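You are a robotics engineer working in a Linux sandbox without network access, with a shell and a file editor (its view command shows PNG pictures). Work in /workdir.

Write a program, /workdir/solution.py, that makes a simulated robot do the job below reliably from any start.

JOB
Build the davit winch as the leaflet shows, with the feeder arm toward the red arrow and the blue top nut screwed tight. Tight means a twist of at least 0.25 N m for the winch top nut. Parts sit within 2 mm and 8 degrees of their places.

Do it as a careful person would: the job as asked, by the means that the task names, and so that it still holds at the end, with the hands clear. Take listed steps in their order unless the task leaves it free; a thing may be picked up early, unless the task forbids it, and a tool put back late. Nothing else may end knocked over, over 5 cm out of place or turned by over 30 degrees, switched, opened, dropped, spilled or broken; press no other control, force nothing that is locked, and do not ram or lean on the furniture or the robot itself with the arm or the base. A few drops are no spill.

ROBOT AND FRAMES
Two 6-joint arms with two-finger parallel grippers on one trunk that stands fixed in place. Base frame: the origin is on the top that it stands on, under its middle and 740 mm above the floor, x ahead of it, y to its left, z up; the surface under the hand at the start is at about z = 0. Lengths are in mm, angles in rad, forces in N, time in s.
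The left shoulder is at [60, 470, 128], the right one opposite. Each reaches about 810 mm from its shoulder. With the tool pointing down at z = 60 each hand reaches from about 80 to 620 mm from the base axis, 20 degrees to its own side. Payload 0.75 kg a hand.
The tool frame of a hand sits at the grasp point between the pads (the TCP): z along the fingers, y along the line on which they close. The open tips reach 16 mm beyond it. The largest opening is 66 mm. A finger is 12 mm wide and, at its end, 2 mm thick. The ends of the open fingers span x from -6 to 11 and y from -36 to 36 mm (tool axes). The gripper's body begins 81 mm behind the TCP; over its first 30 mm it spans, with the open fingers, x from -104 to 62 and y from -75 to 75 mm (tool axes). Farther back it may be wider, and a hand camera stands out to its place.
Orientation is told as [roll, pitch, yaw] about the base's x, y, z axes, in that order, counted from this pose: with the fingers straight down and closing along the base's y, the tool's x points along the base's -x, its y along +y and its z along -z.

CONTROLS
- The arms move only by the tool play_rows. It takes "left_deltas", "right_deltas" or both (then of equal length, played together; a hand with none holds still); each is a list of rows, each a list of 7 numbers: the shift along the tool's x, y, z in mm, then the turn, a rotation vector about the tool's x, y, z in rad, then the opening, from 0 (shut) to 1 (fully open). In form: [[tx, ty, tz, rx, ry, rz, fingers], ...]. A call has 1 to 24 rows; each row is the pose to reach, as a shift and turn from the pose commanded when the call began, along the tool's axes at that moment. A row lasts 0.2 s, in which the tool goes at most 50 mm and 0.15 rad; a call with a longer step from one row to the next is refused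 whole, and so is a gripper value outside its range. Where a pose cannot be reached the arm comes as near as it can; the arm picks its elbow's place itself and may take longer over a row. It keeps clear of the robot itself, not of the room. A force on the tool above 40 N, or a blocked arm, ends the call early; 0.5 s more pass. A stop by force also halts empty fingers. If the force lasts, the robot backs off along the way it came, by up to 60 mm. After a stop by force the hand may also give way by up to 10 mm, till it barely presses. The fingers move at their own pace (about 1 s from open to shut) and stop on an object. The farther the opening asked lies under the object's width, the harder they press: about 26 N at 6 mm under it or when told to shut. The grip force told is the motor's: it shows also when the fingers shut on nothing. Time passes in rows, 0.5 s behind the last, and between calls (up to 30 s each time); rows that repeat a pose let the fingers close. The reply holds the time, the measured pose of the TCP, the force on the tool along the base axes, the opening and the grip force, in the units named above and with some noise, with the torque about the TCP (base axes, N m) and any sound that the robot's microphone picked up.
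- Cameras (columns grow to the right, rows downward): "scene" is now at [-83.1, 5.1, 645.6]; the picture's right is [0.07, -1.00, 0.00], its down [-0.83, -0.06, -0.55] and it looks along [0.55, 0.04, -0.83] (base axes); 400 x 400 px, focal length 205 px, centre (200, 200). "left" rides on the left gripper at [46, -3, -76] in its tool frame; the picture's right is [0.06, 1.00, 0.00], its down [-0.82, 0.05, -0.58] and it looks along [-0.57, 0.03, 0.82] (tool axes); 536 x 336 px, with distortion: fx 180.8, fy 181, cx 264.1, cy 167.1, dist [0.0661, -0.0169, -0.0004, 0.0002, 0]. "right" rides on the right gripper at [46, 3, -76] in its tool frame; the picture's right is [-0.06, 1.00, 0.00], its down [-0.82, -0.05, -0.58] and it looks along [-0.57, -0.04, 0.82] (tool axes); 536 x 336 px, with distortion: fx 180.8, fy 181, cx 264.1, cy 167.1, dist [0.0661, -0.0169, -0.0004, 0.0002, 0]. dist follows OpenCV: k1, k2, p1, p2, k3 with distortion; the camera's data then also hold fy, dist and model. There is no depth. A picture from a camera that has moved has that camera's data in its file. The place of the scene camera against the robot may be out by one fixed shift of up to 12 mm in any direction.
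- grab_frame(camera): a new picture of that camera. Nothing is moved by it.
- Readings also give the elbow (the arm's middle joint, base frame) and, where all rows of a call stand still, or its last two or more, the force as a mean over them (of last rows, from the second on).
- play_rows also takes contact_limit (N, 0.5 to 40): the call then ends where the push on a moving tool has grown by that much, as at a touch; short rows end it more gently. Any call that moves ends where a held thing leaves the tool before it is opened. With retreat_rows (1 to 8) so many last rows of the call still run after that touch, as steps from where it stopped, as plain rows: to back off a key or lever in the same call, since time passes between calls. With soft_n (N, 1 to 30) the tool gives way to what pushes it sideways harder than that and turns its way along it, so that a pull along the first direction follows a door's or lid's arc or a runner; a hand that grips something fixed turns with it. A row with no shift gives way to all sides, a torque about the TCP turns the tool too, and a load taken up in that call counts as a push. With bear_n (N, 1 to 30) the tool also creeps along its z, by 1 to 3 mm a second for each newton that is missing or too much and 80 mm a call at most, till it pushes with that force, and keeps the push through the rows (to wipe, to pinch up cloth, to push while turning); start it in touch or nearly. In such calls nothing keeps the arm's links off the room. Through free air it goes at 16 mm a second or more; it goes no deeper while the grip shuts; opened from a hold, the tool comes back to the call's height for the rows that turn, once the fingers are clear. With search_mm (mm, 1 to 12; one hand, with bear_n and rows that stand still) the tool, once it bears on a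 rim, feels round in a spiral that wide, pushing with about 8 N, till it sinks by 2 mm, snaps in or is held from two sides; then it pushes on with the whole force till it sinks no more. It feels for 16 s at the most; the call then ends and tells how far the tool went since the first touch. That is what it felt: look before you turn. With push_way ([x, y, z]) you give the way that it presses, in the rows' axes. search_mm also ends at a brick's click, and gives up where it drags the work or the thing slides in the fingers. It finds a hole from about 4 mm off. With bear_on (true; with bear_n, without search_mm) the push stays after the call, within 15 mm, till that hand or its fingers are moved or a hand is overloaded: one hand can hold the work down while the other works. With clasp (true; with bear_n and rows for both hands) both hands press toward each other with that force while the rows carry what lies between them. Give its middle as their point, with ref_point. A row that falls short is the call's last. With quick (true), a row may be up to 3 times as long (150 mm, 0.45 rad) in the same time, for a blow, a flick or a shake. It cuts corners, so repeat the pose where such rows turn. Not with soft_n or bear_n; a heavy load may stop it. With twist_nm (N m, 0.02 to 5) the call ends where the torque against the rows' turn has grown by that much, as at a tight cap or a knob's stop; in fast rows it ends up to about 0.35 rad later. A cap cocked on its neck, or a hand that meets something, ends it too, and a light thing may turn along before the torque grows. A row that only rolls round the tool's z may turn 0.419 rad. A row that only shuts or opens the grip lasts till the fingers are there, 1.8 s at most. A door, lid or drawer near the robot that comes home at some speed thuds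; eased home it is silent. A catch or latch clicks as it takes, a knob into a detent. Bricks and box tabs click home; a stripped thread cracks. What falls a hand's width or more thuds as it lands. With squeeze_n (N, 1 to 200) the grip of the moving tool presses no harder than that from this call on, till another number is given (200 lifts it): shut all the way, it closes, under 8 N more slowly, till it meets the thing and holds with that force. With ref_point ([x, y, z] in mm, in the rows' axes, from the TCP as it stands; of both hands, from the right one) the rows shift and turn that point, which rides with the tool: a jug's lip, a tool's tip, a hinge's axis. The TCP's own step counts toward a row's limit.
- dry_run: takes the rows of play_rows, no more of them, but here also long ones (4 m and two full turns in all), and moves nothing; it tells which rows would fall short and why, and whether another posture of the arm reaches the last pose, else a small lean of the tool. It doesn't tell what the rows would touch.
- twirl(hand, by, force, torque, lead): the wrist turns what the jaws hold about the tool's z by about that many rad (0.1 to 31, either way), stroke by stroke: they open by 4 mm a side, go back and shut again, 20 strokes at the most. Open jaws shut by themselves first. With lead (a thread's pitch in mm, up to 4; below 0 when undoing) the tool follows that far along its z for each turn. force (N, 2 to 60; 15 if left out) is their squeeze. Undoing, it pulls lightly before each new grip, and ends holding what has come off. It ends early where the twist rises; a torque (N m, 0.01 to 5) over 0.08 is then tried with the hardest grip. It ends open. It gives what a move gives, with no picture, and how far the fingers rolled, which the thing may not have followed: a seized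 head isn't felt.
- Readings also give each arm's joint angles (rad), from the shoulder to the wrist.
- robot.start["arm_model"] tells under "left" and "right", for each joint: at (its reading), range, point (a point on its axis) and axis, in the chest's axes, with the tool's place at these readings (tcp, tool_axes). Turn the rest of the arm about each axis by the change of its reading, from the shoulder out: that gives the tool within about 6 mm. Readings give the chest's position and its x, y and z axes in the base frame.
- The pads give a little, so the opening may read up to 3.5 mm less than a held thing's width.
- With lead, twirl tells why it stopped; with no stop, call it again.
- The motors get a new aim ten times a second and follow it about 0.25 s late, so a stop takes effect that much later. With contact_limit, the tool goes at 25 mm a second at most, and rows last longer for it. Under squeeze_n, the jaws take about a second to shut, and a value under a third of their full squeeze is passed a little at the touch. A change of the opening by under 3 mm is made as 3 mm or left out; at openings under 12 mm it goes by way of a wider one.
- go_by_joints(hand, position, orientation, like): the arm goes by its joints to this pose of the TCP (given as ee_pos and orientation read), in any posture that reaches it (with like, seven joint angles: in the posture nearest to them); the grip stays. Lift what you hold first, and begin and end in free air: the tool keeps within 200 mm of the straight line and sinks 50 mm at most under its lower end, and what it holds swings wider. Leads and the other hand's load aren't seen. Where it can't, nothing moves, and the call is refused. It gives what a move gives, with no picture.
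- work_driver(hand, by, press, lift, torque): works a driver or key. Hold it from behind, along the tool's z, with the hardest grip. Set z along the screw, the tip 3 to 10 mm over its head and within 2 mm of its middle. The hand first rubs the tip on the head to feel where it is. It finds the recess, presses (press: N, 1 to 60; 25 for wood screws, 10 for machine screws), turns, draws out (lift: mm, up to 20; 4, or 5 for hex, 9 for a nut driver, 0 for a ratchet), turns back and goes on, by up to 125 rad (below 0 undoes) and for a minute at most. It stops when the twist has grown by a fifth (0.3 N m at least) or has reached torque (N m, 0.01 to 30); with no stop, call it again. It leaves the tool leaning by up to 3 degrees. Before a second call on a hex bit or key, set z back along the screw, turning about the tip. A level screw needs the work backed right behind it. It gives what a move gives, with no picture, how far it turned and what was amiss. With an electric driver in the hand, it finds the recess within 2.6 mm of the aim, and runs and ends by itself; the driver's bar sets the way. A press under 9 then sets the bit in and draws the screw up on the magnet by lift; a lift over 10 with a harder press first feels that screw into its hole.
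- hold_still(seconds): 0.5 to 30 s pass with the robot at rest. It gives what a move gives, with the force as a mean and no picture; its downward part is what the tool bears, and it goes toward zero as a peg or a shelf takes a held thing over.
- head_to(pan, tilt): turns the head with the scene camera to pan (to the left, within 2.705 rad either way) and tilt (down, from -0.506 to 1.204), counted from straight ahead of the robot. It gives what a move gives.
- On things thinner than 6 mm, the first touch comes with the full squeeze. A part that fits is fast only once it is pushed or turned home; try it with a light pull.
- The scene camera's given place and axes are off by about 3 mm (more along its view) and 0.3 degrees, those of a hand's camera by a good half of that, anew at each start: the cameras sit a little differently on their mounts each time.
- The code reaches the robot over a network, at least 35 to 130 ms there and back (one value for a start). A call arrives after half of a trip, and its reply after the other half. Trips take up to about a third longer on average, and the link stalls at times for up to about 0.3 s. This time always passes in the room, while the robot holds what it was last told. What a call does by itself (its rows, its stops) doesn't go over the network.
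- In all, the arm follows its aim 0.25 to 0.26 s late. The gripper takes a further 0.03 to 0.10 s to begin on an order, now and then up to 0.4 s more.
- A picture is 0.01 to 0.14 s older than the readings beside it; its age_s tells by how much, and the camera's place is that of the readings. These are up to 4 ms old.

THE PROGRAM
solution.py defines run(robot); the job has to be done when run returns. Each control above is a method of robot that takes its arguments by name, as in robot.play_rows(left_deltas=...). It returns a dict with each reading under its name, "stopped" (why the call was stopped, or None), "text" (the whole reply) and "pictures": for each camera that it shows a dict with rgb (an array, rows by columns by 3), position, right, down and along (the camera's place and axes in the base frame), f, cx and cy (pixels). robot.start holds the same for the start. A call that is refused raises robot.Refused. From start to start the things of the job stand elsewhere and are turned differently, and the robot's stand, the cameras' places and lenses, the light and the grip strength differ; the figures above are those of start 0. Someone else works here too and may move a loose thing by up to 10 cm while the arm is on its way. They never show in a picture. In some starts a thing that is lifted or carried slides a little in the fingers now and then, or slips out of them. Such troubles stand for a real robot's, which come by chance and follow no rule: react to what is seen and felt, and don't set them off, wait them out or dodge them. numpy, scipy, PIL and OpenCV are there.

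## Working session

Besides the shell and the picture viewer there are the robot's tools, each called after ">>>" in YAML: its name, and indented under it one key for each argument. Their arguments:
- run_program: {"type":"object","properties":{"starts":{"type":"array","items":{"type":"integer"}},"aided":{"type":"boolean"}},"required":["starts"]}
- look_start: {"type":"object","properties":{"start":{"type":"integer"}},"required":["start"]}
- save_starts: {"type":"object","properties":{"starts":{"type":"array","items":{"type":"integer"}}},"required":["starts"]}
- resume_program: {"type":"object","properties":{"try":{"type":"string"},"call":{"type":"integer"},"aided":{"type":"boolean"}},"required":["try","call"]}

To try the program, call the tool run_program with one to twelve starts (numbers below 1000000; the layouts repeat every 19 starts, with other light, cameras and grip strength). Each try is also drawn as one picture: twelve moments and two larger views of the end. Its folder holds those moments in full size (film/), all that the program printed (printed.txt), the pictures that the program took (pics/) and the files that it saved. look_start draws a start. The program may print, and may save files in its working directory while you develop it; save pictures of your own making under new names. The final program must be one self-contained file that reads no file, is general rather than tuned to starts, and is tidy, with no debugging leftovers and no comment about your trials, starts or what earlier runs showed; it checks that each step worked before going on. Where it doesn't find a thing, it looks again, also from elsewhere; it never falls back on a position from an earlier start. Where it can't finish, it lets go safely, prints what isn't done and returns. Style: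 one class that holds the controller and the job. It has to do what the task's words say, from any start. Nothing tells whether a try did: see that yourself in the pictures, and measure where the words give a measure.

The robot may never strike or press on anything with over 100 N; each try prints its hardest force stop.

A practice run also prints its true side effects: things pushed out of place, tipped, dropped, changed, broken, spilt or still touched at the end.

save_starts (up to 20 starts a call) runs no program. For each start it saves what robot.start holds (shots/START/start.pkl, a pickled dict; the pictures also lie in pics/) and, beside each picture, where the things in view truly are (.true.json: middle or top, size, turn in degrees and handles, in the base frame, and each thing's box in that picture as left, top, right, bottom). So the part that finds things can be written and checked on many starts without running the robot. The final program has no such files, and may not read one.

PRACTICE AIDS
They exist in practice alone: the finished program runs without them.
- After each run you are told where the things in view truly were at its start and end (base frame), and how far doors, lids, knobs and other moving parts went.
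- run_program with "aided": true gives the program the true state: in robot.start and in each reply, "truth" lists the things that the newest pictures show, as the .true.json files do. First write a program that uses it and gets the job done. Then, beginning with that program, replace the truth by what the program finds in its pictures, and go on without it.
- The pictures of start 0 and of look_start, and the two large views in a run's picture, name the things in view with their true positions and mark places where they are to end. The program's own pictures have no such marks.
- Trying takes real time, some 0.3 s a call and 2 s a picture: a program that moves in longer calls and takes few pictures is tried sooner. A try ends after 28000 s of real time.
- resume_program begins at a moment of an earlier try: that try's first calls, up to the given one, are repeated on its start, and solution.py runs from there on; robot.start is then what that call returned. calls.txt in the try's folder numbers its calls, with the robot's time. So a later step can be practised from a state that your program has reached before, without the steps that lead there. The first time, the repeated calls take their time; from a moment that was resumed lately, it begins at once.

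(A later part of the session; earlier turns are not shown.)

```bash
cd /workdir; cat src/f_motion.py; cat src/e_plan.py
```

```text
from e_plan import *  #DEV


class Setback(Exception):
    """A step didn't go as it should."""


class Winch:
    """The controller of both arms, and the job."""

    def __init__(self, robot):
        self.robot = robot
        self.reply = robot.start
        self.arms = [self.make_arm(name) for name in ('left', 'right')]
        self.pedestal = self.leaflet = self.mat = None
        self.loose, self.fitted, self.holders = [], [], []
        self.floor = TALLEST

    # ------------------------------------------------------------ moving

    def make_arm(self, name):
        arm = arm_dimensions(self.reply['arm_model'][name], np.array(self.reply['chest position'], float))
        arm.name, arm.held, arm.opening, arm.parked = name, None, 66.0, False
        arm.errors, arm.doubt = np.zeros(len(ERROR_SPREAD)), np.diag(ERROR_SPREAD ** 2)
        arm.lags, arm.lag_doubt = USUAL_LAGS.copy(), np.array([np.diag(row ** 2) for row in LAG_SPREAD])
        arm.q = np.array(self.reply[name + '_joint angles'])[[0, 1, 3, 4, 5, 6]]
        self.read(arm)
        arm.command = arm.read
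        arm.given = arm.mount = inverse(arm.read) @ camera_pose(self.reply['pictures'][name])
        return arm

    def read(self, arm):
        turn = Rotation.from_euler('xyz', self.reply[arm.name + '_orientation']).as_matrix()
        arm.read = pose(turn @ POINTING_DOWN, self.reply[arm.name + '_ee_pos'])
        arm.gap = self.reply[arm.name + '_finger_gap']
        q = joints_for(arm, arm.read)
        if q is not None:
            forget(arm, q - arm.q)
            arm.q = q

    def tool(self, arm):
        """Where the tool truly is."""
        return true_pose(arm, arm.q, arm.read)[0]

    def regain(self, arm):
        """Makes the present pose the commanded one, where it isn't known what was last commanded."""
        arm.command = arm.read
        try:
            self.reply = self.robot.go_by_joints(
                hand=arm.name, position=self.reply[arm.name + '_ee_pos'],
                orientation=self.reply[arm.name + '_orientation'], like=self.reply[arm.name + '_joint angles'])
        except self.robot.Refused:
            return
        self.read(arm)

    def play(self, arm, poses, **options):
        """Commands these poses, one a row. False if the robot stopped on the way or led the tool by itself."""
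        for first in range(0, len(poses), 24):
            back = inverse(arm.command)
            rows = [[*map(float, to_vector(back @ M)), arm.opening / 66] for M in poses[first:first + 24]]
            try:
                self.reply = self.robot.play_rows(**{arm.name + '_deltas': rows}, **options)
            except self.robot.Refused as refusal:
                raise Setback(f'a move was refused: {refusal}')
            self.read(arm)
            arm.command = poses[first + len(rows) - 1]
            if self.reply['stopped'] or 'search_mm' in options or 'commanded pose' in self.reply['text']:
                self.regain(arm)
                return False
        return True

    def follow(self, arm, path, pace=1.0, learn=True, **options):
        """Leads the joints' readings along this path, commanding ahead by what each joint trails."""
        start, lag = arm.q, arm.q - joints_for(arm, arm.command)
        commands, last, moved = [start - lag], start, np.zeros(6)
        for q in path:
            going = abs(q - last) > (0.0015 if len(path) > 1 else 1e-5)
            step = np.where(going, q - last, 0)
            moved = np.where(step * moved < 0, step, moved + step)
            lag = np.where(going, lag_at(arm, q, np.sign(step)), lag)
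            if len(commands) == 1:
                commands.append(start - lag)
            last = np.where(going, q, last)
            commands.append(last - lag)
        commands = np.array(commands)
        poses = [forward(arm, q)[0] for q in commands]
        steps = np.array([to_vector(inverse(a) @ b) for a, b in zip(poses, poses[1:])])
        length = np.r_[0, np.cumsum(np.maximum(norm(steps[:, :3]) / 40, norm(steps[:, 3:]) / 0.12) / pace + 1e-6)]
        count = math.ceil(length[-1] + min(1.5, 3 * length[-1]))
        speeds = np.minimum(1, (np.minimum(np.arange(count) + 0.3, np.arange(count)[::-1]) + 0.6) / 1.9)
        marks = np.cumsum(speeds) / speeds.sum() * length[-1]
        rows = [forward(arm, [np.interp(mark, length, joint) for joint in commands.T])[0] for mark in marks]
        done = self.play(arm, rows + rows[-1:], **options)
        if done and learn and abs(arm.q - last).max() > 0.045:
            self.regain(arm)
        elif done and learn:
            learn_lags(arm, arm.q - commands[-1], moved)
        return done

    def straight(self, arm, goal, pace=0.5, learn=True, **options):
        """Moves the tool along a line to this true pose."""
        start = self.tool(arm)
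        way = to_vector(inverse(start) @ goal)
        count = int(max(norm(way[:3]) / 12, norm(way[3:]) / 0.1)) + 1
        path = [readings_for(arm, start @ from_vector(way * (k + 1) / count)) for k in range(count)]
        if any(q is None for q in path):
            raise Setback('out of reach')
        return self.follow(arm, path, pace, learn, **options)

    def nudge(self, arm, goal, point, learn=True):
        """A short, exact move of a point on the tool. A joint that would have to turn back is spared where it can be."""
        tool = self.tool(arm)
        weights = 1 / np.array([0.4, 0.4, 0.8, 0.012, 0.012, 0.015])
        wanted = weights * np.r_[apply(goal, point) - apply(tool, point), to_vector(goal @ inverse(tool))[3:]]
        if norm(wanted / weights) > 30:
            return self.straight(arm, goal, learn=learn)
        read, points, axes = forward(arm, arm.q)
        J = weights[:, None] * jacobian(pose(p=apply(read, point)), points, axes)
        lag, options = arm.q - joints_for(arm, arm.command), []
        up, down = lag_at(arm, arm.q, 1), lag_at(arm, arm.q, -1)
        for used in np.ndindex((2,) * 6):
            step = np.linalg.lstsq(J * used, wanted, rcond=1e-9)[0]
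            play = abs(np.where(step > 0, up, down) - lag)
            options.append((norm(J @ step - wanted) ** 2 + norm(used * norm(J.T) * (0.12 * play + 0.0005)) ** 2, step))
        return self.follow(arm, [arm.q + min(options, key=lambda option: option[0])[1]], 0.3, learn)

    def relax(self, arm):
        """Stops pressing on anything, without moving."""
        self.play(arm, [forward(arm, arm.q - lag_at(arm, arm.q, 0))[0]])

    def travel(self, arm, goal):
        """Moves the tool to this true pose by a way that is clear of everything."""
        points = hand_points(arm.gap)
        if arm.held:
            points = np.vstack([points, apply(arm.grip, part_points(arm.held.form))])
        path = route(self.room(arm.held), arm, self.tool(arm), goal, points)
        if path is None:
            raise Setback('no free way')
        if not self.follow(arm, [q - joint_errors(arm, q - arm.errors[:6]) @ arm.errors for q in path[1:]]):
            raise Setback('the arm was stopped on its way')

    def try_travel(self, arm, goal):
        try:
            self.use(arm)
            self.travel(arm, goal)
        except Setback:
            return False
        return True

    def rise(self, arm, by):
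        self.straight(arm, shifted(self.tool(arm), by * UP), learn=False)

    def set_gap(self, arm, gap):
        arm.opening = min(66.0, gap)
        self.play(arm, [arm.command] * (math.ceil(abs(arm.opening - arm.gap) / 14) + 1))

    def parts_bulk(self, without=None):
        return self.holders + [row for part in self.loose + self.fitted if part is not without for row in bulk_of(part)]

    def room(self, without=None):
        """What stands in the way of the arms."""
        rows = [MAST] + cylinders_of([tier[1:] for tier in PEDESTAL], self.pedestal) + self.parts_bulk(without)
        for side in (1, -1):
            rows += [(*apply(self.pedestal, (side * SOCKET, 0, 0))[:2], 8.5, DISC_TOP, SOCKET_TOP),
                     (*apply(self.pedestal, (0, side * POCKET, 0))[:2], 10, DISC_TOP, POCKET_TOP)]
        return Record(cylinders=np.array(rows), pedestal=self.pedestal, leaflet=self.leaflet, floor=self.floor)

    def park(self, arm):
        """Takes the hand out of the other's way, to its own side."""
        side = np.sign(arm.shoulder[1])
        if not arm.parked:
            self.travel(arm, pose(tool_axes(0, 0.2), arm.shoulder * (1, 1, 0) + (330, side * 10, 300)))
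            arm.parked = True

    def use(self, arm):
        for other in self.arms:
            if other is not arm:
                self.park(other)
        arm.parked = False
from d_find import *  #DEV


# ---------------------------------------------------------------- room for the arms

MAST = (0, 10, 50, 0, 700)
TILTS = np.radians([0, 10, 20, 28, 36, 44])
HAND_BODY = np.vstack([block((-27, 0, 27), np.linspace(-75, 75, 11), (-77,)),
                       block((-27, 27), np.linspace(-75, 75, 11), (-100,)),
                       block((-104, -88, -72, -57), (-22, 0, 22), (-85, -130)),
                       block((-42, 45, 62), (-20, 0, 20), (-81, -110)), block((-35, 35), (-40, 0, 40), (-135, -170))])


def hand_points(gap):
    """Points on the surface of the gripper, in the tool's frame."""
    z = np.array([15.5, 8, 0, -10, -20, -30, -42, -55, -66])
    far, near = np.interp(-z, (-15.5, 55), (-3, -27)), np.interp(-z, (-15.5, 55), (8.5, 30))
    thick = np.interp(-z, (-15.5, 10, 40, 55), (2.5, 8.5, 23, 32))
    finger = np.vstack([np.c_[x, gap / 2 + y, z] for x in (far, (far + near) / 2, near) for y in (0 * z, thick)])
    return np.vstack([finger, finger * (1, -1, 1), HAND_BODY])


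def part_points(form):
    return np.vstack([rim(radius, z, (x, 0), 12)[:, :3] for x, radius, low, high in form.bulk for z in (low, high)])


def cylinders_of(bulk, place):
    """Rows of (x, y, radius, bottom, top) for a thing at this place."""
    return [(*apply(place, (x, 0, 0))[:2], radius, place[2, 3] + low, place[2, 3] + high) for x, radius, low, high in bulk]


def holder_of(part):
    return cylinders_of([(0, *tier) for tier in part.holder], part.place)


def sunk_depth(holder):
    """How far a part has to be lifted to come free of its holder."""
    return max([max(high, 8) for _, _, high in holder] + [0])


def bulk_of(part):
    return cylinders_of(part.form.bulk, part.place) + holder_of(part)


def beyond(*gaps):
    gaps = np.stack(np.broadcast_arrays(*gaps), -1)
    return norm(np.maximum(gaps, 0)) + np.minimum(gaps.max(-1), 0)


def from_leaflet(leaflet, points):
    along, across, z = apply(inverse(leaflet), points).T
    off = np.c_[across - LEAFLET.ridge, z - LEAFLET.height]
    slopes = np.where(off[:, :1] < 0, LEAFLET.foot, -LEAFLET.foot) - LEAFLET.ridge
    slopes = np.c_[slopes, np.full(len(z), -LEAFLET.height)]
    off -= np.clip((off * slopes).sum(1) / (slopes ** 2).sum(1), 0, 1)[:, None] * slopes
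    return beyond(abs(along) - LEAFLET.length / 2, norm(off) * np.where(off[:, 1] > 0, 1, -1))


def clearance(room, points, floor=True):
    """How near these points come to anything in the room."""
    low, high = points.min(0), points.max(0)
    things = room.cylinders
    reach = things[:, 2:3] + 40
    things = things[((things[:, :2] > low[:2] - reach) & (things[:, :2] < high[:2] + reach)).all(1)
                    & (things[:, 4] > low[2] - 40)]
    x, y, z = apply(inverse(room.pedestal), points).T
    least = min(40.0, beyond(abs(x) - 90, abs(y) - 85, z - PLATE_TOP).min(), low[2] - room.floor if floor else 40.0,
                from_leaflet(room.leaflet, points).min() - 8)
    if len(things):
        radial = np.hypot(points[:, :1] - things[:, 0], points[:, 1:2] - things[:, 1]) - things[:, 2]
        least = min(least, beyond(radial, points[:, 2:] - things[:, 4]).min())
    return least


def from_mast(points):
    return (norm(points[:, :2] - MAST[:2]) - MAST[2]).min()


def link_clearance(room, arm, q):
    """How far the surfaces of upper arm and forearm stay from the leaflet and the mast."""
    _, points, axes = forward(arm, q)
    shoulder, elbow, wrist = points[1:4] + arm.errors[FOOT]
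    corner = shoulder + arm.upper * math.cos(arm.bend) * (math.sin(q[1]) * heading(q[0]) + math.cos(q[1]) * UP)
    share = np.linspace(0.1, 1, 24)[:, None]
    points = np.vstack([a + share * (b - a) + side * width * axes[1] for side in (-1, 0, 1)
                        for a, b, width in ((shoulder, corner, 50), (elbow, wrist, 30))])
    return min(from_leaflet(room.leaflet, points).min(), from_mast(points)) - 24


def strain(room, arm, tool):
    """How awkward this pose is for the arm; infinite if it is out of range or the links have no room."""
    q = joints_for(arm, shifted(tool, -arm.errors[FOOT]))
    if q is None or not 0.3 < q[4] < 2.1 or abs(q[3]) > 1.9 or q[2] < 0.25:
        return math.inf
    if (q < arm.limits[:, 0] + 0.12).any() or (q > arm.limits[:, 1] - 0.12).any():
        return math.inf
    spare = link_clearance(room, arm, q)
    if spare < -16:
        return math.inf
    return (8 * max(0.0, 1 - spare / 25) ** 2 + 8 * max(0.0, 0.8 - q[2]) ** 2 + 0.5 * q[3] ** 2 + 0.05 * q[5] ** 2
            + 8 * max(0.0, q[4] - 1.8) ** 2 + 8 * max(0.0, 0.7 - q[4]) ** 2)


def grasp_pose(form, place, hold, tilt):
    """The tool's pose with the pads across the part's axis and the lowest point of the fingers at their level."""
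    R = tool_axes(yaw_of(place) + hold.yaw, tilt)
    tcp = apply(place, (hold.x, 0, 0)) - R @ PADS
    tcp[2] = place[2, 3] + form.level - min((R @ (x, 0, 15.5))[2] for x in (-2, 8.3))
    return pose(R, tcp)


def hold_costs(room, arms, form, place, rise, slack):
    """The cost of each way to hold a part at this place and to move it up by rise: by arm, tilt and hold.

    It grows as the arm is strained, the fingers are short of room, or the camera can't see the ground.
    """
    costs = np.full((len(arms), len(TILTS), len(form.holds)), math.inf)
    for k, hold in enumerate(form.holds):
        points = np.vstack([hand_points(hold.width), hand_points(min(66, hold.width + slack))[:-len(HAND_BODY)]])
        for a, t in np.ndindex(costs.shape[:2]):
            tool = grasp_pose(form, place, hold, TILTS[t])
            cost = strain(room, arms[a], tool)
            if cost < math.inf:
                cost = max(cost, strain(room, arms[a], shifted(tool, (rise + 25) * UP)))
            if cost < math.inf:
                free = clearance(room, np.vstack([apply(tool, points) + up * UP for up in (0, 12, 30)]), floor=False)
                if free > 1:
                    blind = max(0.0, TILTS[t] - 1.05 + (place[2, 3] + form.level) / 300)
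                    costs[a, t, k] = (cost + 6 * max(0.0, 1 - free / 8) ** 2 + 2 * (TILTS[t] - 0.2) ** 2 + 30 * blind
                                      + 8 * max(0.0, 1 - from_mast(apply(tool, points)) / 35) ** 2)
    return costs


def best_leg(form, arms, from_costs, to_costs, goal, gates):
    """The cheapest way to take a part at one place and set it down at the goal, turned as far as it looks the same."""
    yaws = np.array([hold.yaw for hold in form.holds])
    turns = yaws - yaws[:, None]
    alike = abs(wrap(turns, form.period)) < 1e-6 if form.period else True
    costs = np.where(alike, from_costs[..., :, None] + to_costs[..., None, :], math.inf)
    a, t, i, j = np.unravel_index(costs.argmin(), costs.shape)
    return Record(cost=costs[a, t, i, j], arm=arms[a], tilt=TILTS[t], hold=form.holds[i],
                  goal=goal @ pose(rot(2, turns[i, j])), gates=gates)


def vantages(room, arm, target, distance):
    """Poses of the tool from which its camera has the target well in view, the best first."""
    found, points = [], hand_points(66)
    natural = math.atan2(*(target - arm.shoulder)[1::-1])
    for swing, slope, _ in np.radians(block((-60, -40, -20, 0, 20, 40, 60), (40, 50, 60, 70, 80), (0,))):
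        R = tool_axes(natural + swing, math.radians(82) - slope)
        eye = target + distance * (math.sin(slope) * UP - math.cos(slope) * heading(natural + swing))
        tool = pose(R, eye - R @ arm.mount[:3, 3])
        cost = strain(room, arm, tool) + 6 * (slope - 1.2) ** 2
        if cost < 6 and clearance(room, apply(tool, points)) > 19:
            found.append(Record(cost=cost, tool=tool))
    return sorted(found, key=lambda vantage: vantage.cost)


def route(room, arm, start, goal, points):
    """Joint angles along a free way between two poses of the tool, or None.

    If need be the tool rises at either end, and the waist or the wrist turns before or after the other joints.
    """
    def sweep(a, b):
        count = int(abs(b - a) @ (600, 600, 450, 150, 200, 80) / 25) + 1
        return a + np.arange(1, count + 1)[:, None] / count * (b - a)

    def free(qs, margin):
        return all(clearance(room, apply(shifted(forward(arm, q)[0], arm.errors[FOOT]), points)) > margin
                   and link_clearance(room, arm, q) > spare for q in qs)

    def column(end):
        steps = [joints_for(arm, shifted(end, -arm.errors[FOOT]))]
        margin = min(6.0, clearance(room, apply(end, points)) - 1.5)
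        for rise in range(30, 301, 30):
            higher = joints_for(arm, shifted(end, rise * UP - arm.errors[FOOT]))
            if higher is None or not 0.2 < higher[4] < 2.15 or not free([higher], margin):
                break
            steps.append(higher)
        return steps

    ends = [joints_for(arm, shifted(end, -arm.errors[FOOT])) for end in (start, goal)]
    if ends[0] is None or ends[1] is None:
        return None
    spare = min(10.0, *[link_clearance(room, arm, q) - 2 for q in ends])
    ups, downs = column(start), column(goal)
    pairs = sorted(np.ndindex(len(ups), len(downs)), key=lambda p: (sum(p), abs(p[0] - p[1])))
    joint = np.arange(6)
    direct, detours = [joint < 0], [joint == 0, joint != 0, joint == 5, joint != 5]
    for margin, ways in ((18, direct), (9, direct), (14, detours), (3, direct + detours)):
        roomy = [[free([q], margin) for q in steps] for steps in (ups, downs)]
        for i, j, first in ((i, j, first) for i, j in pairs if roomy[0][i] and roomy[1][j] for first in ways):
            corner = np.where(first, downs[j], ups[i])
            across = np.vstack([sweep(ups[i], corner), sweep(corner, downs[j])])
            if free(across[::3], margin) and free(across, margin):
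                return np.array(ups[:i + 1] + list(across) + downs[:j][::-1])
    return None
```

```bash
cd /workdir; cat src/d_find.py; cat src/b_vision.py
```

```text
from c_shapes import *  #DEV


# ---------------------------------------------------------------- coarse search in a picture

def from_above(view, centre, z, half, step):
    """The picture redrawn as a map of the level z (rows along y, columns along x), and where it shows anything."""
    ticks = np.arange(-round(half / step), round(half / step) + 1) * step
    places = np.stack([*np.meshgrid(centre[0] + ticks, centre[1] + ticks), np.full((len(ticks),) * 2, z)], -1)
    points = apply(inverse(view.camera), places)
    uv = project(view, points)
    return Record(rgb=sample(view.soft, uv), places=places, step=step, shown=(points[..., 2] > 15) & in_sight(view, uv))


def greenness(rgb):
    return np.clip((rgb[..., 1] - rgb[..., 0]) / (rgb[..., 1] + 6) / 0.12 - 0.4, 0, 1) * (rgb[..., 1] > 0.92 * rgb[..., 2])


def slide(image, kernel):
    return cv2.filter2D(image.astype(np.float32), -1, kernel.astype(np.float32), borderType=cv2.BORDER_CONSTANT)


def spot_pedestal(view, centre, half, yaws):
    """The pose at which grey plate, bronze disc, red arrow and the mat around them match best, and the match."""
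    chart = from_above(view, centre, PLATE_TOP + 4, half + 130, 3.0)
    _, warm, red = np.moveaxis(tints(chart.rgb), -1, 0)
    green = greenness(chart.rgb)
    arrow = np.clip((red - 0.55) / 0.3, 0, 1)
    bronze = np.clip((warm - 0.25) / 0.25, 0, 1) * (1 - arrow)
    grey = np.clip(1.5 - (abs(warm) + abs(red)) / 0.3, 0, 1) * (1 - green) * (chart.rgb.mean(-1) > 45)
    ticks = np.arange(-44, 45) * chart.step
    cells = np.stack(np.meshgrid(ticks, ticks), -1)
    best = (-1.0, None)
    for yaw in yaws:
        x, y = np.moveaxis(cells @ rot(2, yaw)[:2, :2], -1, 0)
        beyond, radius = np.maximum(abs(x) - 90, abs(y) - 85), np.hypot(x, y)
        regions = [(bronze, radius < 56, 0.25), (grey, (radius > 66) & (beyond < -2), 0.35),
                   (green, (beyond > 3) & (beyond < 18), 0.3), (arrow, np.hypot(x - 72, y) < 9, 0.1)]
        match = sum(weight * slide(look * chart.shown, region)
                    / np.maximum(slide(chart.shown, region), 0.6 * region.sum()) for look, region, weight in regions)
        at = np.unravel_index(match.argmax(), match.shape)
        if match[at] > best[0]:
            best = (float(match[at]), upright([*chart.places[at][:2], 0], yaw))
    return best[1], best[0]


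def spot_mat(view, pedestal):
    """The mat's pose and half sides, from the green that lies around the pedestal."""
    chart = from_above(view, pedestal[:2, 3], MAT, 600, 4.0)
    green = ((greenness(chart.rgb) > 0.6) & chart.shown).astype(np.uint8)
    green = cv2.morphologyEx(green, cv2.MORPH_OPEN, np.ones((3, 3), np.uint8))
    around = norm(chart.places[..., :2] - pedestal[:2, 3]) < 115
    pieces = cv2.connectedComponents(cv2.dilate(green | around, np.ones((5, 5), np.uint8)))[1]
    mat = (pieces == pieces[around][0]) & (green > 0)
    centre, sides, angle = cv2.minAreaRect(chart.places[mat][:, :2].astype(np.float32))
    return Record(place=upright([*centre, MAT], math.radians(angle)), half=np.array(sides) / 2)


def spot_leaflet(view, mat):
    """The pose at which the standing leaflet's printed face matches best, and the match."""
    _, warm, red = np.moveaxis(tints(view.soft), -1, 0)
    grey = view.soft.mean(-1)
    level = cv2.blur(grey, (7, 7))
    paper = np.clip((0.36 - warm) / 0.1, 0, 1) * np.clip((red + 0.12) / 0.08, 0, 1) * np.clip(level / 25 - 2, 0, 1)
    printed = paper * np.clip(cv2.blur(abs(grey - level), (7, 7)) / (level + 10) / 0.06, 0, 1)
    looks = np.dstack([printed, paper]).astype(np.float32)
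    long, high = np.linspace(-0.95, 0.95, 9), np.linspace(0.05, 0.95, 5)
    inside = block(long, high, (0,))
    outside = np.vstack([block(long, (-0.07, 1.07), (0,)), block((-1.08, 1.08), high, (0,))])
    along, up, _ = np.vstack([inside, outside]).T
    face = np.c_[along * LEAFLET.length / 2, LEAFLET.foot + up * (LEAFLET.ridge - LEAFLET.foot), up * LEAFLET.height]

    def best_of(centre, half, step, yaws):
        ticks = np.arange(-half, half + 1, step)
        places = block(centre[0] + ticks, centre[1] + ticks, (0,))
        matches = []
        for yaw in yaws:
            seen = sample(looks, pixels_of(view, places[:, None] + face @ rot(2, yaw).T))
            fronts = (mat.place[:3, 3] - places) @ heading(yaw - math.pi / 2) > -LEAFLET.foot
            matches.append((seen[:, :len(inside), 0].mean(1) - 0.6 * seen[:, len(inside):, 1].mean(1)) * fronts)
        i, j = np.unravel_index(np.argmax(matches), np.shape(matches))
        return upright(places[j], yaws[i]), float(matches[i][j])

    place, _ = best_of(mat.place[:2, 3], 440, 20, yaw_of(mat.place) + np.radians(
        [side + off for side in (0, 90, 180, 270) for off in (-8, 0, 8)]))
    place, match = best_of(place[:2, 3], 60, 4, yaw_of(place) + np.radians(np.arange(-8, 8.1, 1)))
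    corners = [(side * LEAFLET.length / 2, y, z) for y, z, sides in (
        (LEAFLET.foot, 2, (-1, 1)), (LEAFLET.ridge, LEAFLET.height, (1, -1))) for side in sides]
    edges = np.vstack([segment(a, b, 25, 0.05) for a, b in zip(corners, corners[1:] + corners[:1])])
    fit = fit_outline(view, lambda eye: edges, inverse(view.camera) @ place, spread_of((15, 15, 3), (0.005, 0.005, 0.04)),
                      (5, 4, 3, 2))
    place = view.camera @ fit.pose
    return upright([*place[:2, 3], 0], yaw_of(place)), match


def colour_code(rgb):
    """Brightness, red over green and blue over green, as logarithms."""
    r, g, b = np.moveaxis(np.log(rgb + 8), -1, 0)
    return np.stack([(r + g + b) / 3, r - g, b - g], -1)


def spot_part(view, form, centre, half, level, most=3):
    """Poses at which the face of such a part matches the picture best, each with its match."""
    step = 0.8 if form.radius < 18 else 1.25
    z, inner, outer = form.face
    edges = part_outline(form, np.array([0.0, 0.0, 1e4]), form.holder)
    edges = edges[(abs(edges[:, 2] - z) < 0.3) & (edges[:, 5] == 0)]
    size = int(norm(edges[:, :2]).max() / step) + 2
    chart = from_above(view, centre, level + z, half + size * step, step)
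    around = from_above(view, centre, MAT, half + 90, 4.0)
    mat = around.shown & (greenness(around.rgb) > 0.9)
    if mat.sum() < 30:
        return []
    code = colour_code(chart.rgb)
    slope = cv2.Sobel(code, -1, 1, 0, scale=0.25 / step) + 1j * cv2.Sobel(code, -1, 0, 1, scale=0.25 / step)
    field = (slope ** 2 * (1, 3, 3)).sum(-1) * chart.shown
    field = cv2.GaussianBlur(np.dstack([field.real, field.imag]) / (abs(field) + 0.012)[..., None], (0, 0), 0.7)
    radius = np.hypot(*np.mgrid[-size:size + 1, -size:size + 1]) * step
    face = (radius >= inner) & (radius <= outer)
    share = slide(chart.shown, face) / face.sum()
    ground = np.median(colour_code(around.rgb[mat]), 0)
    colour = slide((code - ground) * chart.shown[..., None], face) / (face.sum() * np.maximum(share, 0.05))[..., None]
    misfit = norm((colour - np.clip(colour, *form.colour)) * (2, 4, 4))
    best, turn = np.full(share.shape, -1.0), np.zeros(share.shape)
    count = max(1, round(form.period / 0.2)) if form.period in (0, TURN) else 5
    for yaw in np.arange(count) * form.period / count:
        R = rot(2, yaw)[:2, :2]
        at, way = np.round(edges[:, :2] @ R.T / step).astype(int) + size, edges[:, 3:5] @ R.T
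        kernel = np.zeros(face.shape, complex)
        np.add.at(kernel, (at[:, 1], at[:, 0]), -(way[:, 0] + 1j * way[:, 1]) ** 2 / len(edges))
        match = slide(field[..., 0], kernel.real) + slide(field[..., 1], kernel.imag)
        turn[match > best], best = yaw, np.maximum(best, match)
    best = np.where((share > 0.6) & (norm(chart.places[..., :2] - centre[:2]) < half), best - misfit, -1)
    found = []
    while len(found) < most and best.max() > 0.15:
        at = np.unravel_index(best.argmax(), best.shape)
        found.append(Record(place=upright([*chart.places[at][:2], level], turn[at]), match=best[at]))
        best[norm(chart.places - chart.places[at]) < outer + 5] = -1
    return found


# ---------------------------------------------------------------- how far the arms are from their readings
# The errors are: six joint offsets, the give of five joints under weight, a shift of the arm's foot, six joint
# offsets that are forgotten as the arm moves on, and the shift and turn of the loose part that is being watched.

ERROR_SPREAD = np.r_[0.02, 0.012, 0.012, 0.035, 0.035, 0.045, np.full(5, 0.006), 14.0, 14.0, 2.0,
                     0.0012, 0.0012, 0.0012, 0.002, 0.002, 0.002, np.zeros(3)]
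FOOT, PASSING, WATCHED = slice(11, 14), slice(14, 20), slice(20, 23)


def joint_loads(arm, q):
    """How heavily the arm's own weight bears on each joint; about 1 is usual."""
    tool, points, axes = forward(arm, q)
    places = [(points[1] + points[2]) / 2, (points[2] + points[3]) / 2, (points[3] + tool[:3, 3]) / 2]
    loads = np.zeros(6)
    for place, mass, joints in zip(places, (0.8, 0.7, 1.0), (2, 4, 6)):
        loads[:joints] -= mass * (np.cross(place - points, UP) * axes).sum(1)[:joints]
    return loads / [1, 600, 400, 100, 100, 100]


def joint_errors(arm, q):
    """Matrix that turns the errors into joint angles at this posture."""
    return np.hstack([np.eye(6), np.diag(joint_loads(arm, q))[:, 1:], np.zeros((6, 3)), np.eye(6), np.zeros((6, 3))])


def true_pose(arm, q, read):
    """Where the tool truly is, and how it moves (shift, turn; base axes) with each of the errors."""
    E = joint_errors(arm, q)
    tool, points, axes = forward(arm, q + E @ arm.errors)
    G = jacobian(tool, points, axes) @ E
    G[:3, FOOT] = np.eye(3)
    return shifted(tool @ inverse(forward(arm, q)[0]) @ read, arm.errors[FOOT]), G


def readings_for(arm, tool):
    """The joint readings at which the tool truly has this pose; None if out of reach."""
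    q = joints_for(arm, shifted(tool, -arm.errors[FOOT]))
    if q is None:
        return None
    guess = q - arm.errors[:6]
    return q - joint_errors(arm, guess) @ arm.errors


def depth_doubt(form, seen_at):
    """A small part's distance is hard to tell from its size: the spread along the ray, in the part's frame."""
    ray = inverse(seen_at)[:3, 3] - form.height / 2 * UP
    along = np.r_[ray * (0.003 + 0.0011 * norm(ray) / max(form.radius, form.height / 3)), 0, 0, 0]
    return np.outer(along, along)


def play_in_grip(arm, shift, turn):
    """The spread of a held part's pose: between the fingers it can slide and tip, but not move sideways."""
    carry = adjoint(inverse(arm.grip) @ pose(p=PADS))
    spread = carry @ spread_of((shift, 0.05 + shift / 6, shift), (turn / 6, turn, turn / 6)) @ carry.T
    return spread + spread_of(0.01, (1e-4, 1e-4, 3 * turn if 0 < arm.held.form.period < TURN else turn / 2))


def observe(arm, view, outline, place, reaches, least, first=None, form=None):
    """Fits the pedestal or a part that is expected at place, and refines the errors from it. None if it doesn't fit."""
    tool, G = true_pose(arm, view.joints, view.read)
    camera = tool @ arm.mount
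    expected = inverse(camera) @ place
    G = -adjoint(inverse(place) @ pose(p=tool[:3, 3])) @ G
    jitter = adjoint(inverse(place) @ camera)
    noise = jitter @ spread_of(0.1, 0.0007) @ jitter.T
    if form:
        G[[0, 1, 5], WATCHED] = np.eye(3)
        noise += depth_doubt(form, expected) + spread_of((0.1, 0.1, 0.15), (0.006, 0.006, 0.01))
    total = G @ arm.doubt @ G.T + noise
    fit = fit_outline(view, outline, expected, total, reaches, None if first is None else inverse(camera) @ first)
    if fit.support < least[0] or fit.count < least[1]:
        return None
    surprise = np.linalg.solve(total, to_vector(inverse(expected) @ fit.pose))
    gain = np.linalg.solve(total, G @ arm.doubt).T
    fit.errors = arm.errors + arm.doubt @ G.T @ surprise
    fit.doubt = arm.doubt - gain @ (total - 3 * fit.spread @ np.linalg.solve(total + 2 * fit.spread, total)) @ gain.T
    fit.doubt = (fit.doubt + fit.doubt.T) / 2
    x, y, yaw = fit.errors[WATCHED]
    fit.place, fit.errors[WATCHED] = place @ upright((x, y, 0), yaw), 0
    fit.oddness = math.sqrt(max(0.0, surprise @ total @ surprise))
    return fit


def watch_anew(arm, form, doubt):
    """Starts to watch a part whose place is known to about doubt."""
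    arm.doubt[WATCHED] = arm.doubt[:, WATCHED] = 0
    arm.doubt[WATCHED, WATCHED] = np.diag([doubt, doubt, 0.15 if form.period else 1e-4]) ** 2


def forget(arm, travel):
    """The passing errors fade with the angle that the joints have travelled."""
    keep = np.ones(len(ERROR_SPREAD))
    keep[PASSING] = np.exp(-abs(travel) / 0.15 - norm(travel) / 0.6 - 0.02)
    arm.errors = arm.errors * keep
    arm.doubt = arm.doubt * np.outer(keep, keep) + np.diag((1 - keep ** 2) * ERROR_SPREAD ** 2)


# ---------------------------------------------------------------- how far the joints end from their commands
# For each joint: a constant, the sag under load, the friction, its growth with load, and the sag under a held part.

USUAL_LAGS = np.array([[0, 0, 2.5, 0, 0], [8.5, 15, 13, 8, 12], [0, 0, 7, 0, 6],
                       [0, 0, 4, 0, 0], [1.5, 7, 3.2, 0, 0], [0, 0, 3.5, 0, 0]]) / 1000
LAG_SPREAD = np.array([[1, 0, 1.5, 0, 0], [3, 5, 2, 3, 12], [3, 3, 2, 0, 12],
                       [4, 4, 2, 0, 8], [3, 4, 1.5, 0, 12], [3, 0, 1.5, 0, 0]]) / 1000
LAG_NOISE = np.array([2, 4, 4, 4, 4, 4]) / 1000


def lag_terms(arm, q, way):
    load = joint_loads(arm, q) - (0, 1.1, 0, 0, 0, 0)
    return np.c_[np.ones(6), load, -way * np.ones(6), -way * load, np.full(6, arm.held.form.weight if arm.held else 0)]


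def lag_at(arm, q, way):
    """How far each joint ends beyond its command when it gets to q going up (1) or down (-1)."""
    return (lag_terms(arm, q, way) * arm.lags).sum(1)


def learn_lags(arm, lag, moved):
    """Refines the lags of the joints that have just moved freely."""
    terms = lag_terms(arm, arm.q, np.sign(moved))
    for j in np.flatnonzero(abs(moved) > 0.008):
        arm.lag_doubt[j, 0, 0] += 0.0005 ** 2
        link = arm.lag_doubt[j] @ terms[j]
        total = terms[j] @ link + LAG_NOISE[j] ** 2
        surprise = lag[j] - terms[j] @ arm.lags[j]
        total = max(total, surprise ** 2 / 4)
        arm.lags[j] += link * surprise / total
        arm.lag_doubt[j] -= np.outer(link, link) / total
from a_geometry import *  #DEV


# ---------------------------------------------------------------- cameras

def camera_pose(picture):
    U, _, V = np.linalg.svd(np.c_[picture['right'], picture['down'], picture['along']])
    return pose(U @ V, picture['position'])


def make_view(picture):
    rgb = np.asarray(picture['rgb'], np.uint8)
    return Record(rgb=rgb, soft=cv2.GaussianBlur(rgb.astype(np.float32), (0, 0), 0.6),
                  focal=np.array([picture['f'], picture.get('fy', picture['f'])], float),
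                  centre=np.array([picture['cx'], picture['cy']], float),
                  dist=np.array(picture.get('dist', np.zeros(5)), float),
                  camera=camera_pose(picture), blind=np.zeros(rgb.shape[:2], np.uint8))


def project(view, points):
    """Pixels of points that are given in the camera's frame."""
    depth = np.maximum(points[..., 2], 1e-3)
    x, y = points[..., 0] / depth, points[..., 1] / depth
    k1, k2, p1, p2, k3 = view.dist
    r2 = np.minimum(x * x + y * y, 3.2)
    k = 1 + r2 * (k1 + r2 * (k2 + r2 * k3))
    near = r2 < 3.2
    u = x * k + near * (2 * p1 * x * y + p2 * (r2 + 2 * x * x))
    v = y * k + near * (p1 * (r2 + 2 * y * y) + 2 * p2 * x * y)
    return np.stack([u, v], -1) * view.focal + view.centre


def pixels_of(view, points):
    return project(view, apply(inverse(view.camera), points))


def on_plane(view, pixels, z):
    """Where the rays of these pixels meet the level z."""
    K = np.array([[view.focal[0], 0, view.centre[0]], [0, view.focal[1], view.centre[1]], [0, 0, 1]])
    flat = cv2.undistortPoints(np.array(pixels, float).reshape(-1, 1, 2), K, view.dist).reshape(-1, 2)
    rays = np.c_[flat, np.ones(len(flat))] @ view.camera[:3, :3].T
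    eye = view.camera[:3, 3]
    return eye + rays * ((z - eye[2]) / np.minimum(rays[:, 2], -1e-3))[:, None]


def in_sight(view, uv, margin=3):
    h, w = view.blind.shape
    ok = (uv[..., 0] > margin) & (uv[..., 0] < w - 1 - margin) & (uv[..., 1] > margin) & (uv[..., 1] < h - 1 - margin)
    at = np.round(uv[ok]).astype(int)
    ok[ok] = view.blind[at[:, 1], at[:, 0]] == 0
    return ok


def sample(image, uv):
    uv = np.clip(uv, -1000, 2000).astype(np.float32)
    grid = uv if uv.ndim == 3 else uv[:, None]
    values = cv2.remap(image, grid, None, cv2.INTER_LINEAR, borderMode=cv2.BORDER_REPLICATE)
    return values if uv.ndim == 3 else values[:, 0]


def blot(view, points, grow):
    """Marks the convex hull of these points (camera's frame) as hidden."""
    hull = cv2.convexHull(np.clip(np.round(project(view, points)), -3000, 3000).astype(np.int32))
    cv2.fillConvexPoly(view.blind, hull, 1)
    cv2.polylines(view.blind, [hull], True, 1, grow)


def tints(rgb):
    """How green, how warm and how red each pixel is, whatever its brightness."""
    r, g, b = rgb[..., 0], rgb[..., 1], rgb[..., 2]
    level = (r + g + b) / 3 + 8
    return np.stack([(g - (r + b) / 2) / level, (r - b) / level, (r - g) / level], -1)


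# ---------------------------------------------------------------- outlines
# An outline is an array of rows: a point on an edge and the edge's direction there.

def rim(radius, z, centre=(0, 0), count=None):
    count = count or int(np.clip(radius * 2.2, 16, 56))
    a = (np.arange(count) + 0.5) * 2 * math.pi / count
    return np.c_[centre[0] + radius * np.cos(a), centre[1] + radius * np.sin(a), np.full(count, z),
                 -np.sin(a), np.cos(a), 0 * a]


def segment(a, b, count, skip=0.12):
    a, b = np.array(a, float), np.array(b, float)
    along = np.linspace(skip, 1 - skip, count)[:, None] if count > 1 else np.array([[0.5]])
    return np.c_[a + (b - a) * along, np.tile((b - a) / norm(b - a), (count, 1))]


def loop(corners, z, spacing, skip=0.12):
    corners = np.c_[np.array(corners, float), np.full(len(corners), z)]
    return np.vstack([segment(a, b, max(1, round(norm(b - a) / spacing)), skip)
                      for a, b in zip(corners, np.roll(corners, -1, 0))])


def flanks(radius, low, high, eye, centre=(0, 0), count=8):
    """The two lines where an upright cylinder turns away from the eye."""
    away = eye[:2] - centre
    middle, half = math.atan2(away[1], away[0]), math.acos(min(1.0, radius / max(norm(away), 1e-6)))
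    feet = [np.r_[centre, 0] + radius * heading(middle + side * half) for side in (1, -1)]
    return np.vstack([segment(foot + low * UP, foot + high * UP, count) for foot in feet])


def facing(edges, eye, sign=1):
    """Those points of a counter-clockwise edge whose outer wall faces the eye (or faces away)."""
    outward = np.c_[edges[:, 4], -edges[:, 3]]
    return edges[sign * ((eye[:2] - edges[:, :2]) * outward).sum(1) > 0]


def behind(points, eye, cylinders, pad=0.0):
    """Which points are hidden by upright cylinders, each given as (x, y, radius, bottom, top)."""
    way = eye - points
    rise = np.where(abs(way[:, 2]) < 1e-6, 1e-6, way[:, 2])
    hidden = np.zeros(len(points), bool)
    for x, y, radius, low, high in cylinders:
        a, b = (low + 0.3 - points[:, 2]) / rise, (high - 0.3 - points[:, 2]) / rise
        enter, leave = np.maximum(np.minimum(a, b), 0), np.minimum(np.maximum(a, b), 1)
        off = points[:, :2] - (x, y)
        t = np.clip(-(off * way[:, :2]).sum(1) / ((way[:, :2] ** 2).sum(1) + 1e-9), enter, np.maximum(enter, leave))
        own = (norm(off) < radius + 0.5) & (points[:, 2] > low - 0.5) & (points[:, 2] < high + 0.5)
        hidden |= (leave > enter) & (norm(off + t[:, None] * way[:, :2]) < np.where(own, radius - 0.2, radius + pad))
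    return hidden


def nearest_edges(view, uv, normals, reach):
    """For each pixel: the offset to the likeliest edge along its normal, and that edge's contrast."""
    steps = np.arange(-reach - 1, reach + 1.01, 0.5)
    colours = sample(view.soft, uv[:, None] + steps[None, :, None] * normals[:, None])
    slope = norm(colours[:, 2:] - colours[:, :-2])
    steps = steps[1:-1]
    inner = slope[:, 1:-1]
    merit = inner * ((inner >= slope[:, :-2]) & (inner >= slope[:, 2:])) * np.exp(-(steps[1:-1] / reach) ** 2)
    rows, best = np.arange(len(uv)), merit.argmax(1) + 1
    a, b, c = slope[rows, best - 1], slope[rows, best], slope[rows, best + 1]
    offsets = steps[best] + 0.5 * np.clip(0.5 * (a - c) / np.minimum(a - 2 * b + c, -1e-6), -0.5, 0.5)
    level = colours[rows, best + 1].mean(1) + 25
    return offsets, np.where(merit.max(1) > 0, b / level, 0)


def fit_outline(view, outline, seen_at, spread, reaches, first=None, frame=None):
    """Fits a pose in the camera's frame so that the outline lies on the picture's edges.

    outline(eye) gives the edges that show from the eye's place. seen_at is the expected pose, and spread
    its covariance for small motions of frame (the thing's own frame unless another is given).
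    """
    frame = seen_at if frame is None else frame
    within = inverse(frame) @ seen_at
    motion = np.zeros(6) if first is None else to_vector(inverse(frame) @ first @ inverse(within))
    prior = np.linalg.inv(spread)
    result = Record(pose=seen_at, spread=spread, support=0.0, count=0)
    for reach in reaches:
        M = frame @ from_vector(motion) @ within
        edges = outline(inverse(M)[:3, 3])
        points = apply(M, edges[:, :3])
        uv = project(view, points)
        ok = (points[:, 2] > 15) & in_sight(view, uv)
        if ok.sum() < 6:
            return result
        edges, points, uv = edges[ok], points[ok], uv[ok]
        along = project(view, points + 0.2 * edges[:, 3:6] @ M[:3, :3].T) - uv
        normals = np.c_[-along[:, 1], along[:, 0]] / (norm(along)[:, None] + 1e-9)
        offsets, contrast = nearest_edges(view, uv, normals, reach)
        pull = np.stack([((project(view, points + 0.05 * axis) - uv) * normals).sum(1) / 0.05
                         for axis in frame[:3, :3].T], 1)
        J = np.c_[pull, np.cross(apply(inverse(frame), points) - motion[:3], pull)]
        trust = np.clip((contrast - 0.04) / 0.16, 0, 1) / 0.6 ** 2
        step = np.zeros(6)
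        for scale in max(0.45, reach / 5) * np.array([2.5, 1.6, 1, 1]):
            weight = trust / (1 + ((offsets - J @ step) / scale) ** 2) ** 2
            information = J.T @ (weight[:, None] * J) + prior
            step = np.linalg.solve(information, J.T @ (weight * offsets) - prior @ motion)
        motion = motion + step
        agrees = (abs(offsets - J @ step) < 0.8) & (contrast > 0.07)
        result = Record(pose=frame @ from_vector(motion) @ within, spread=np.linalg.inv(information),
                        support=float(agrees.mean()), count=int(agrees.sum()))
    return result


def spread_of(shift, turn):
    return np.diag(np.r_[np.broadcast_to(shift, 3), np.broadcast_to(turn, 3)] ** 2)
```

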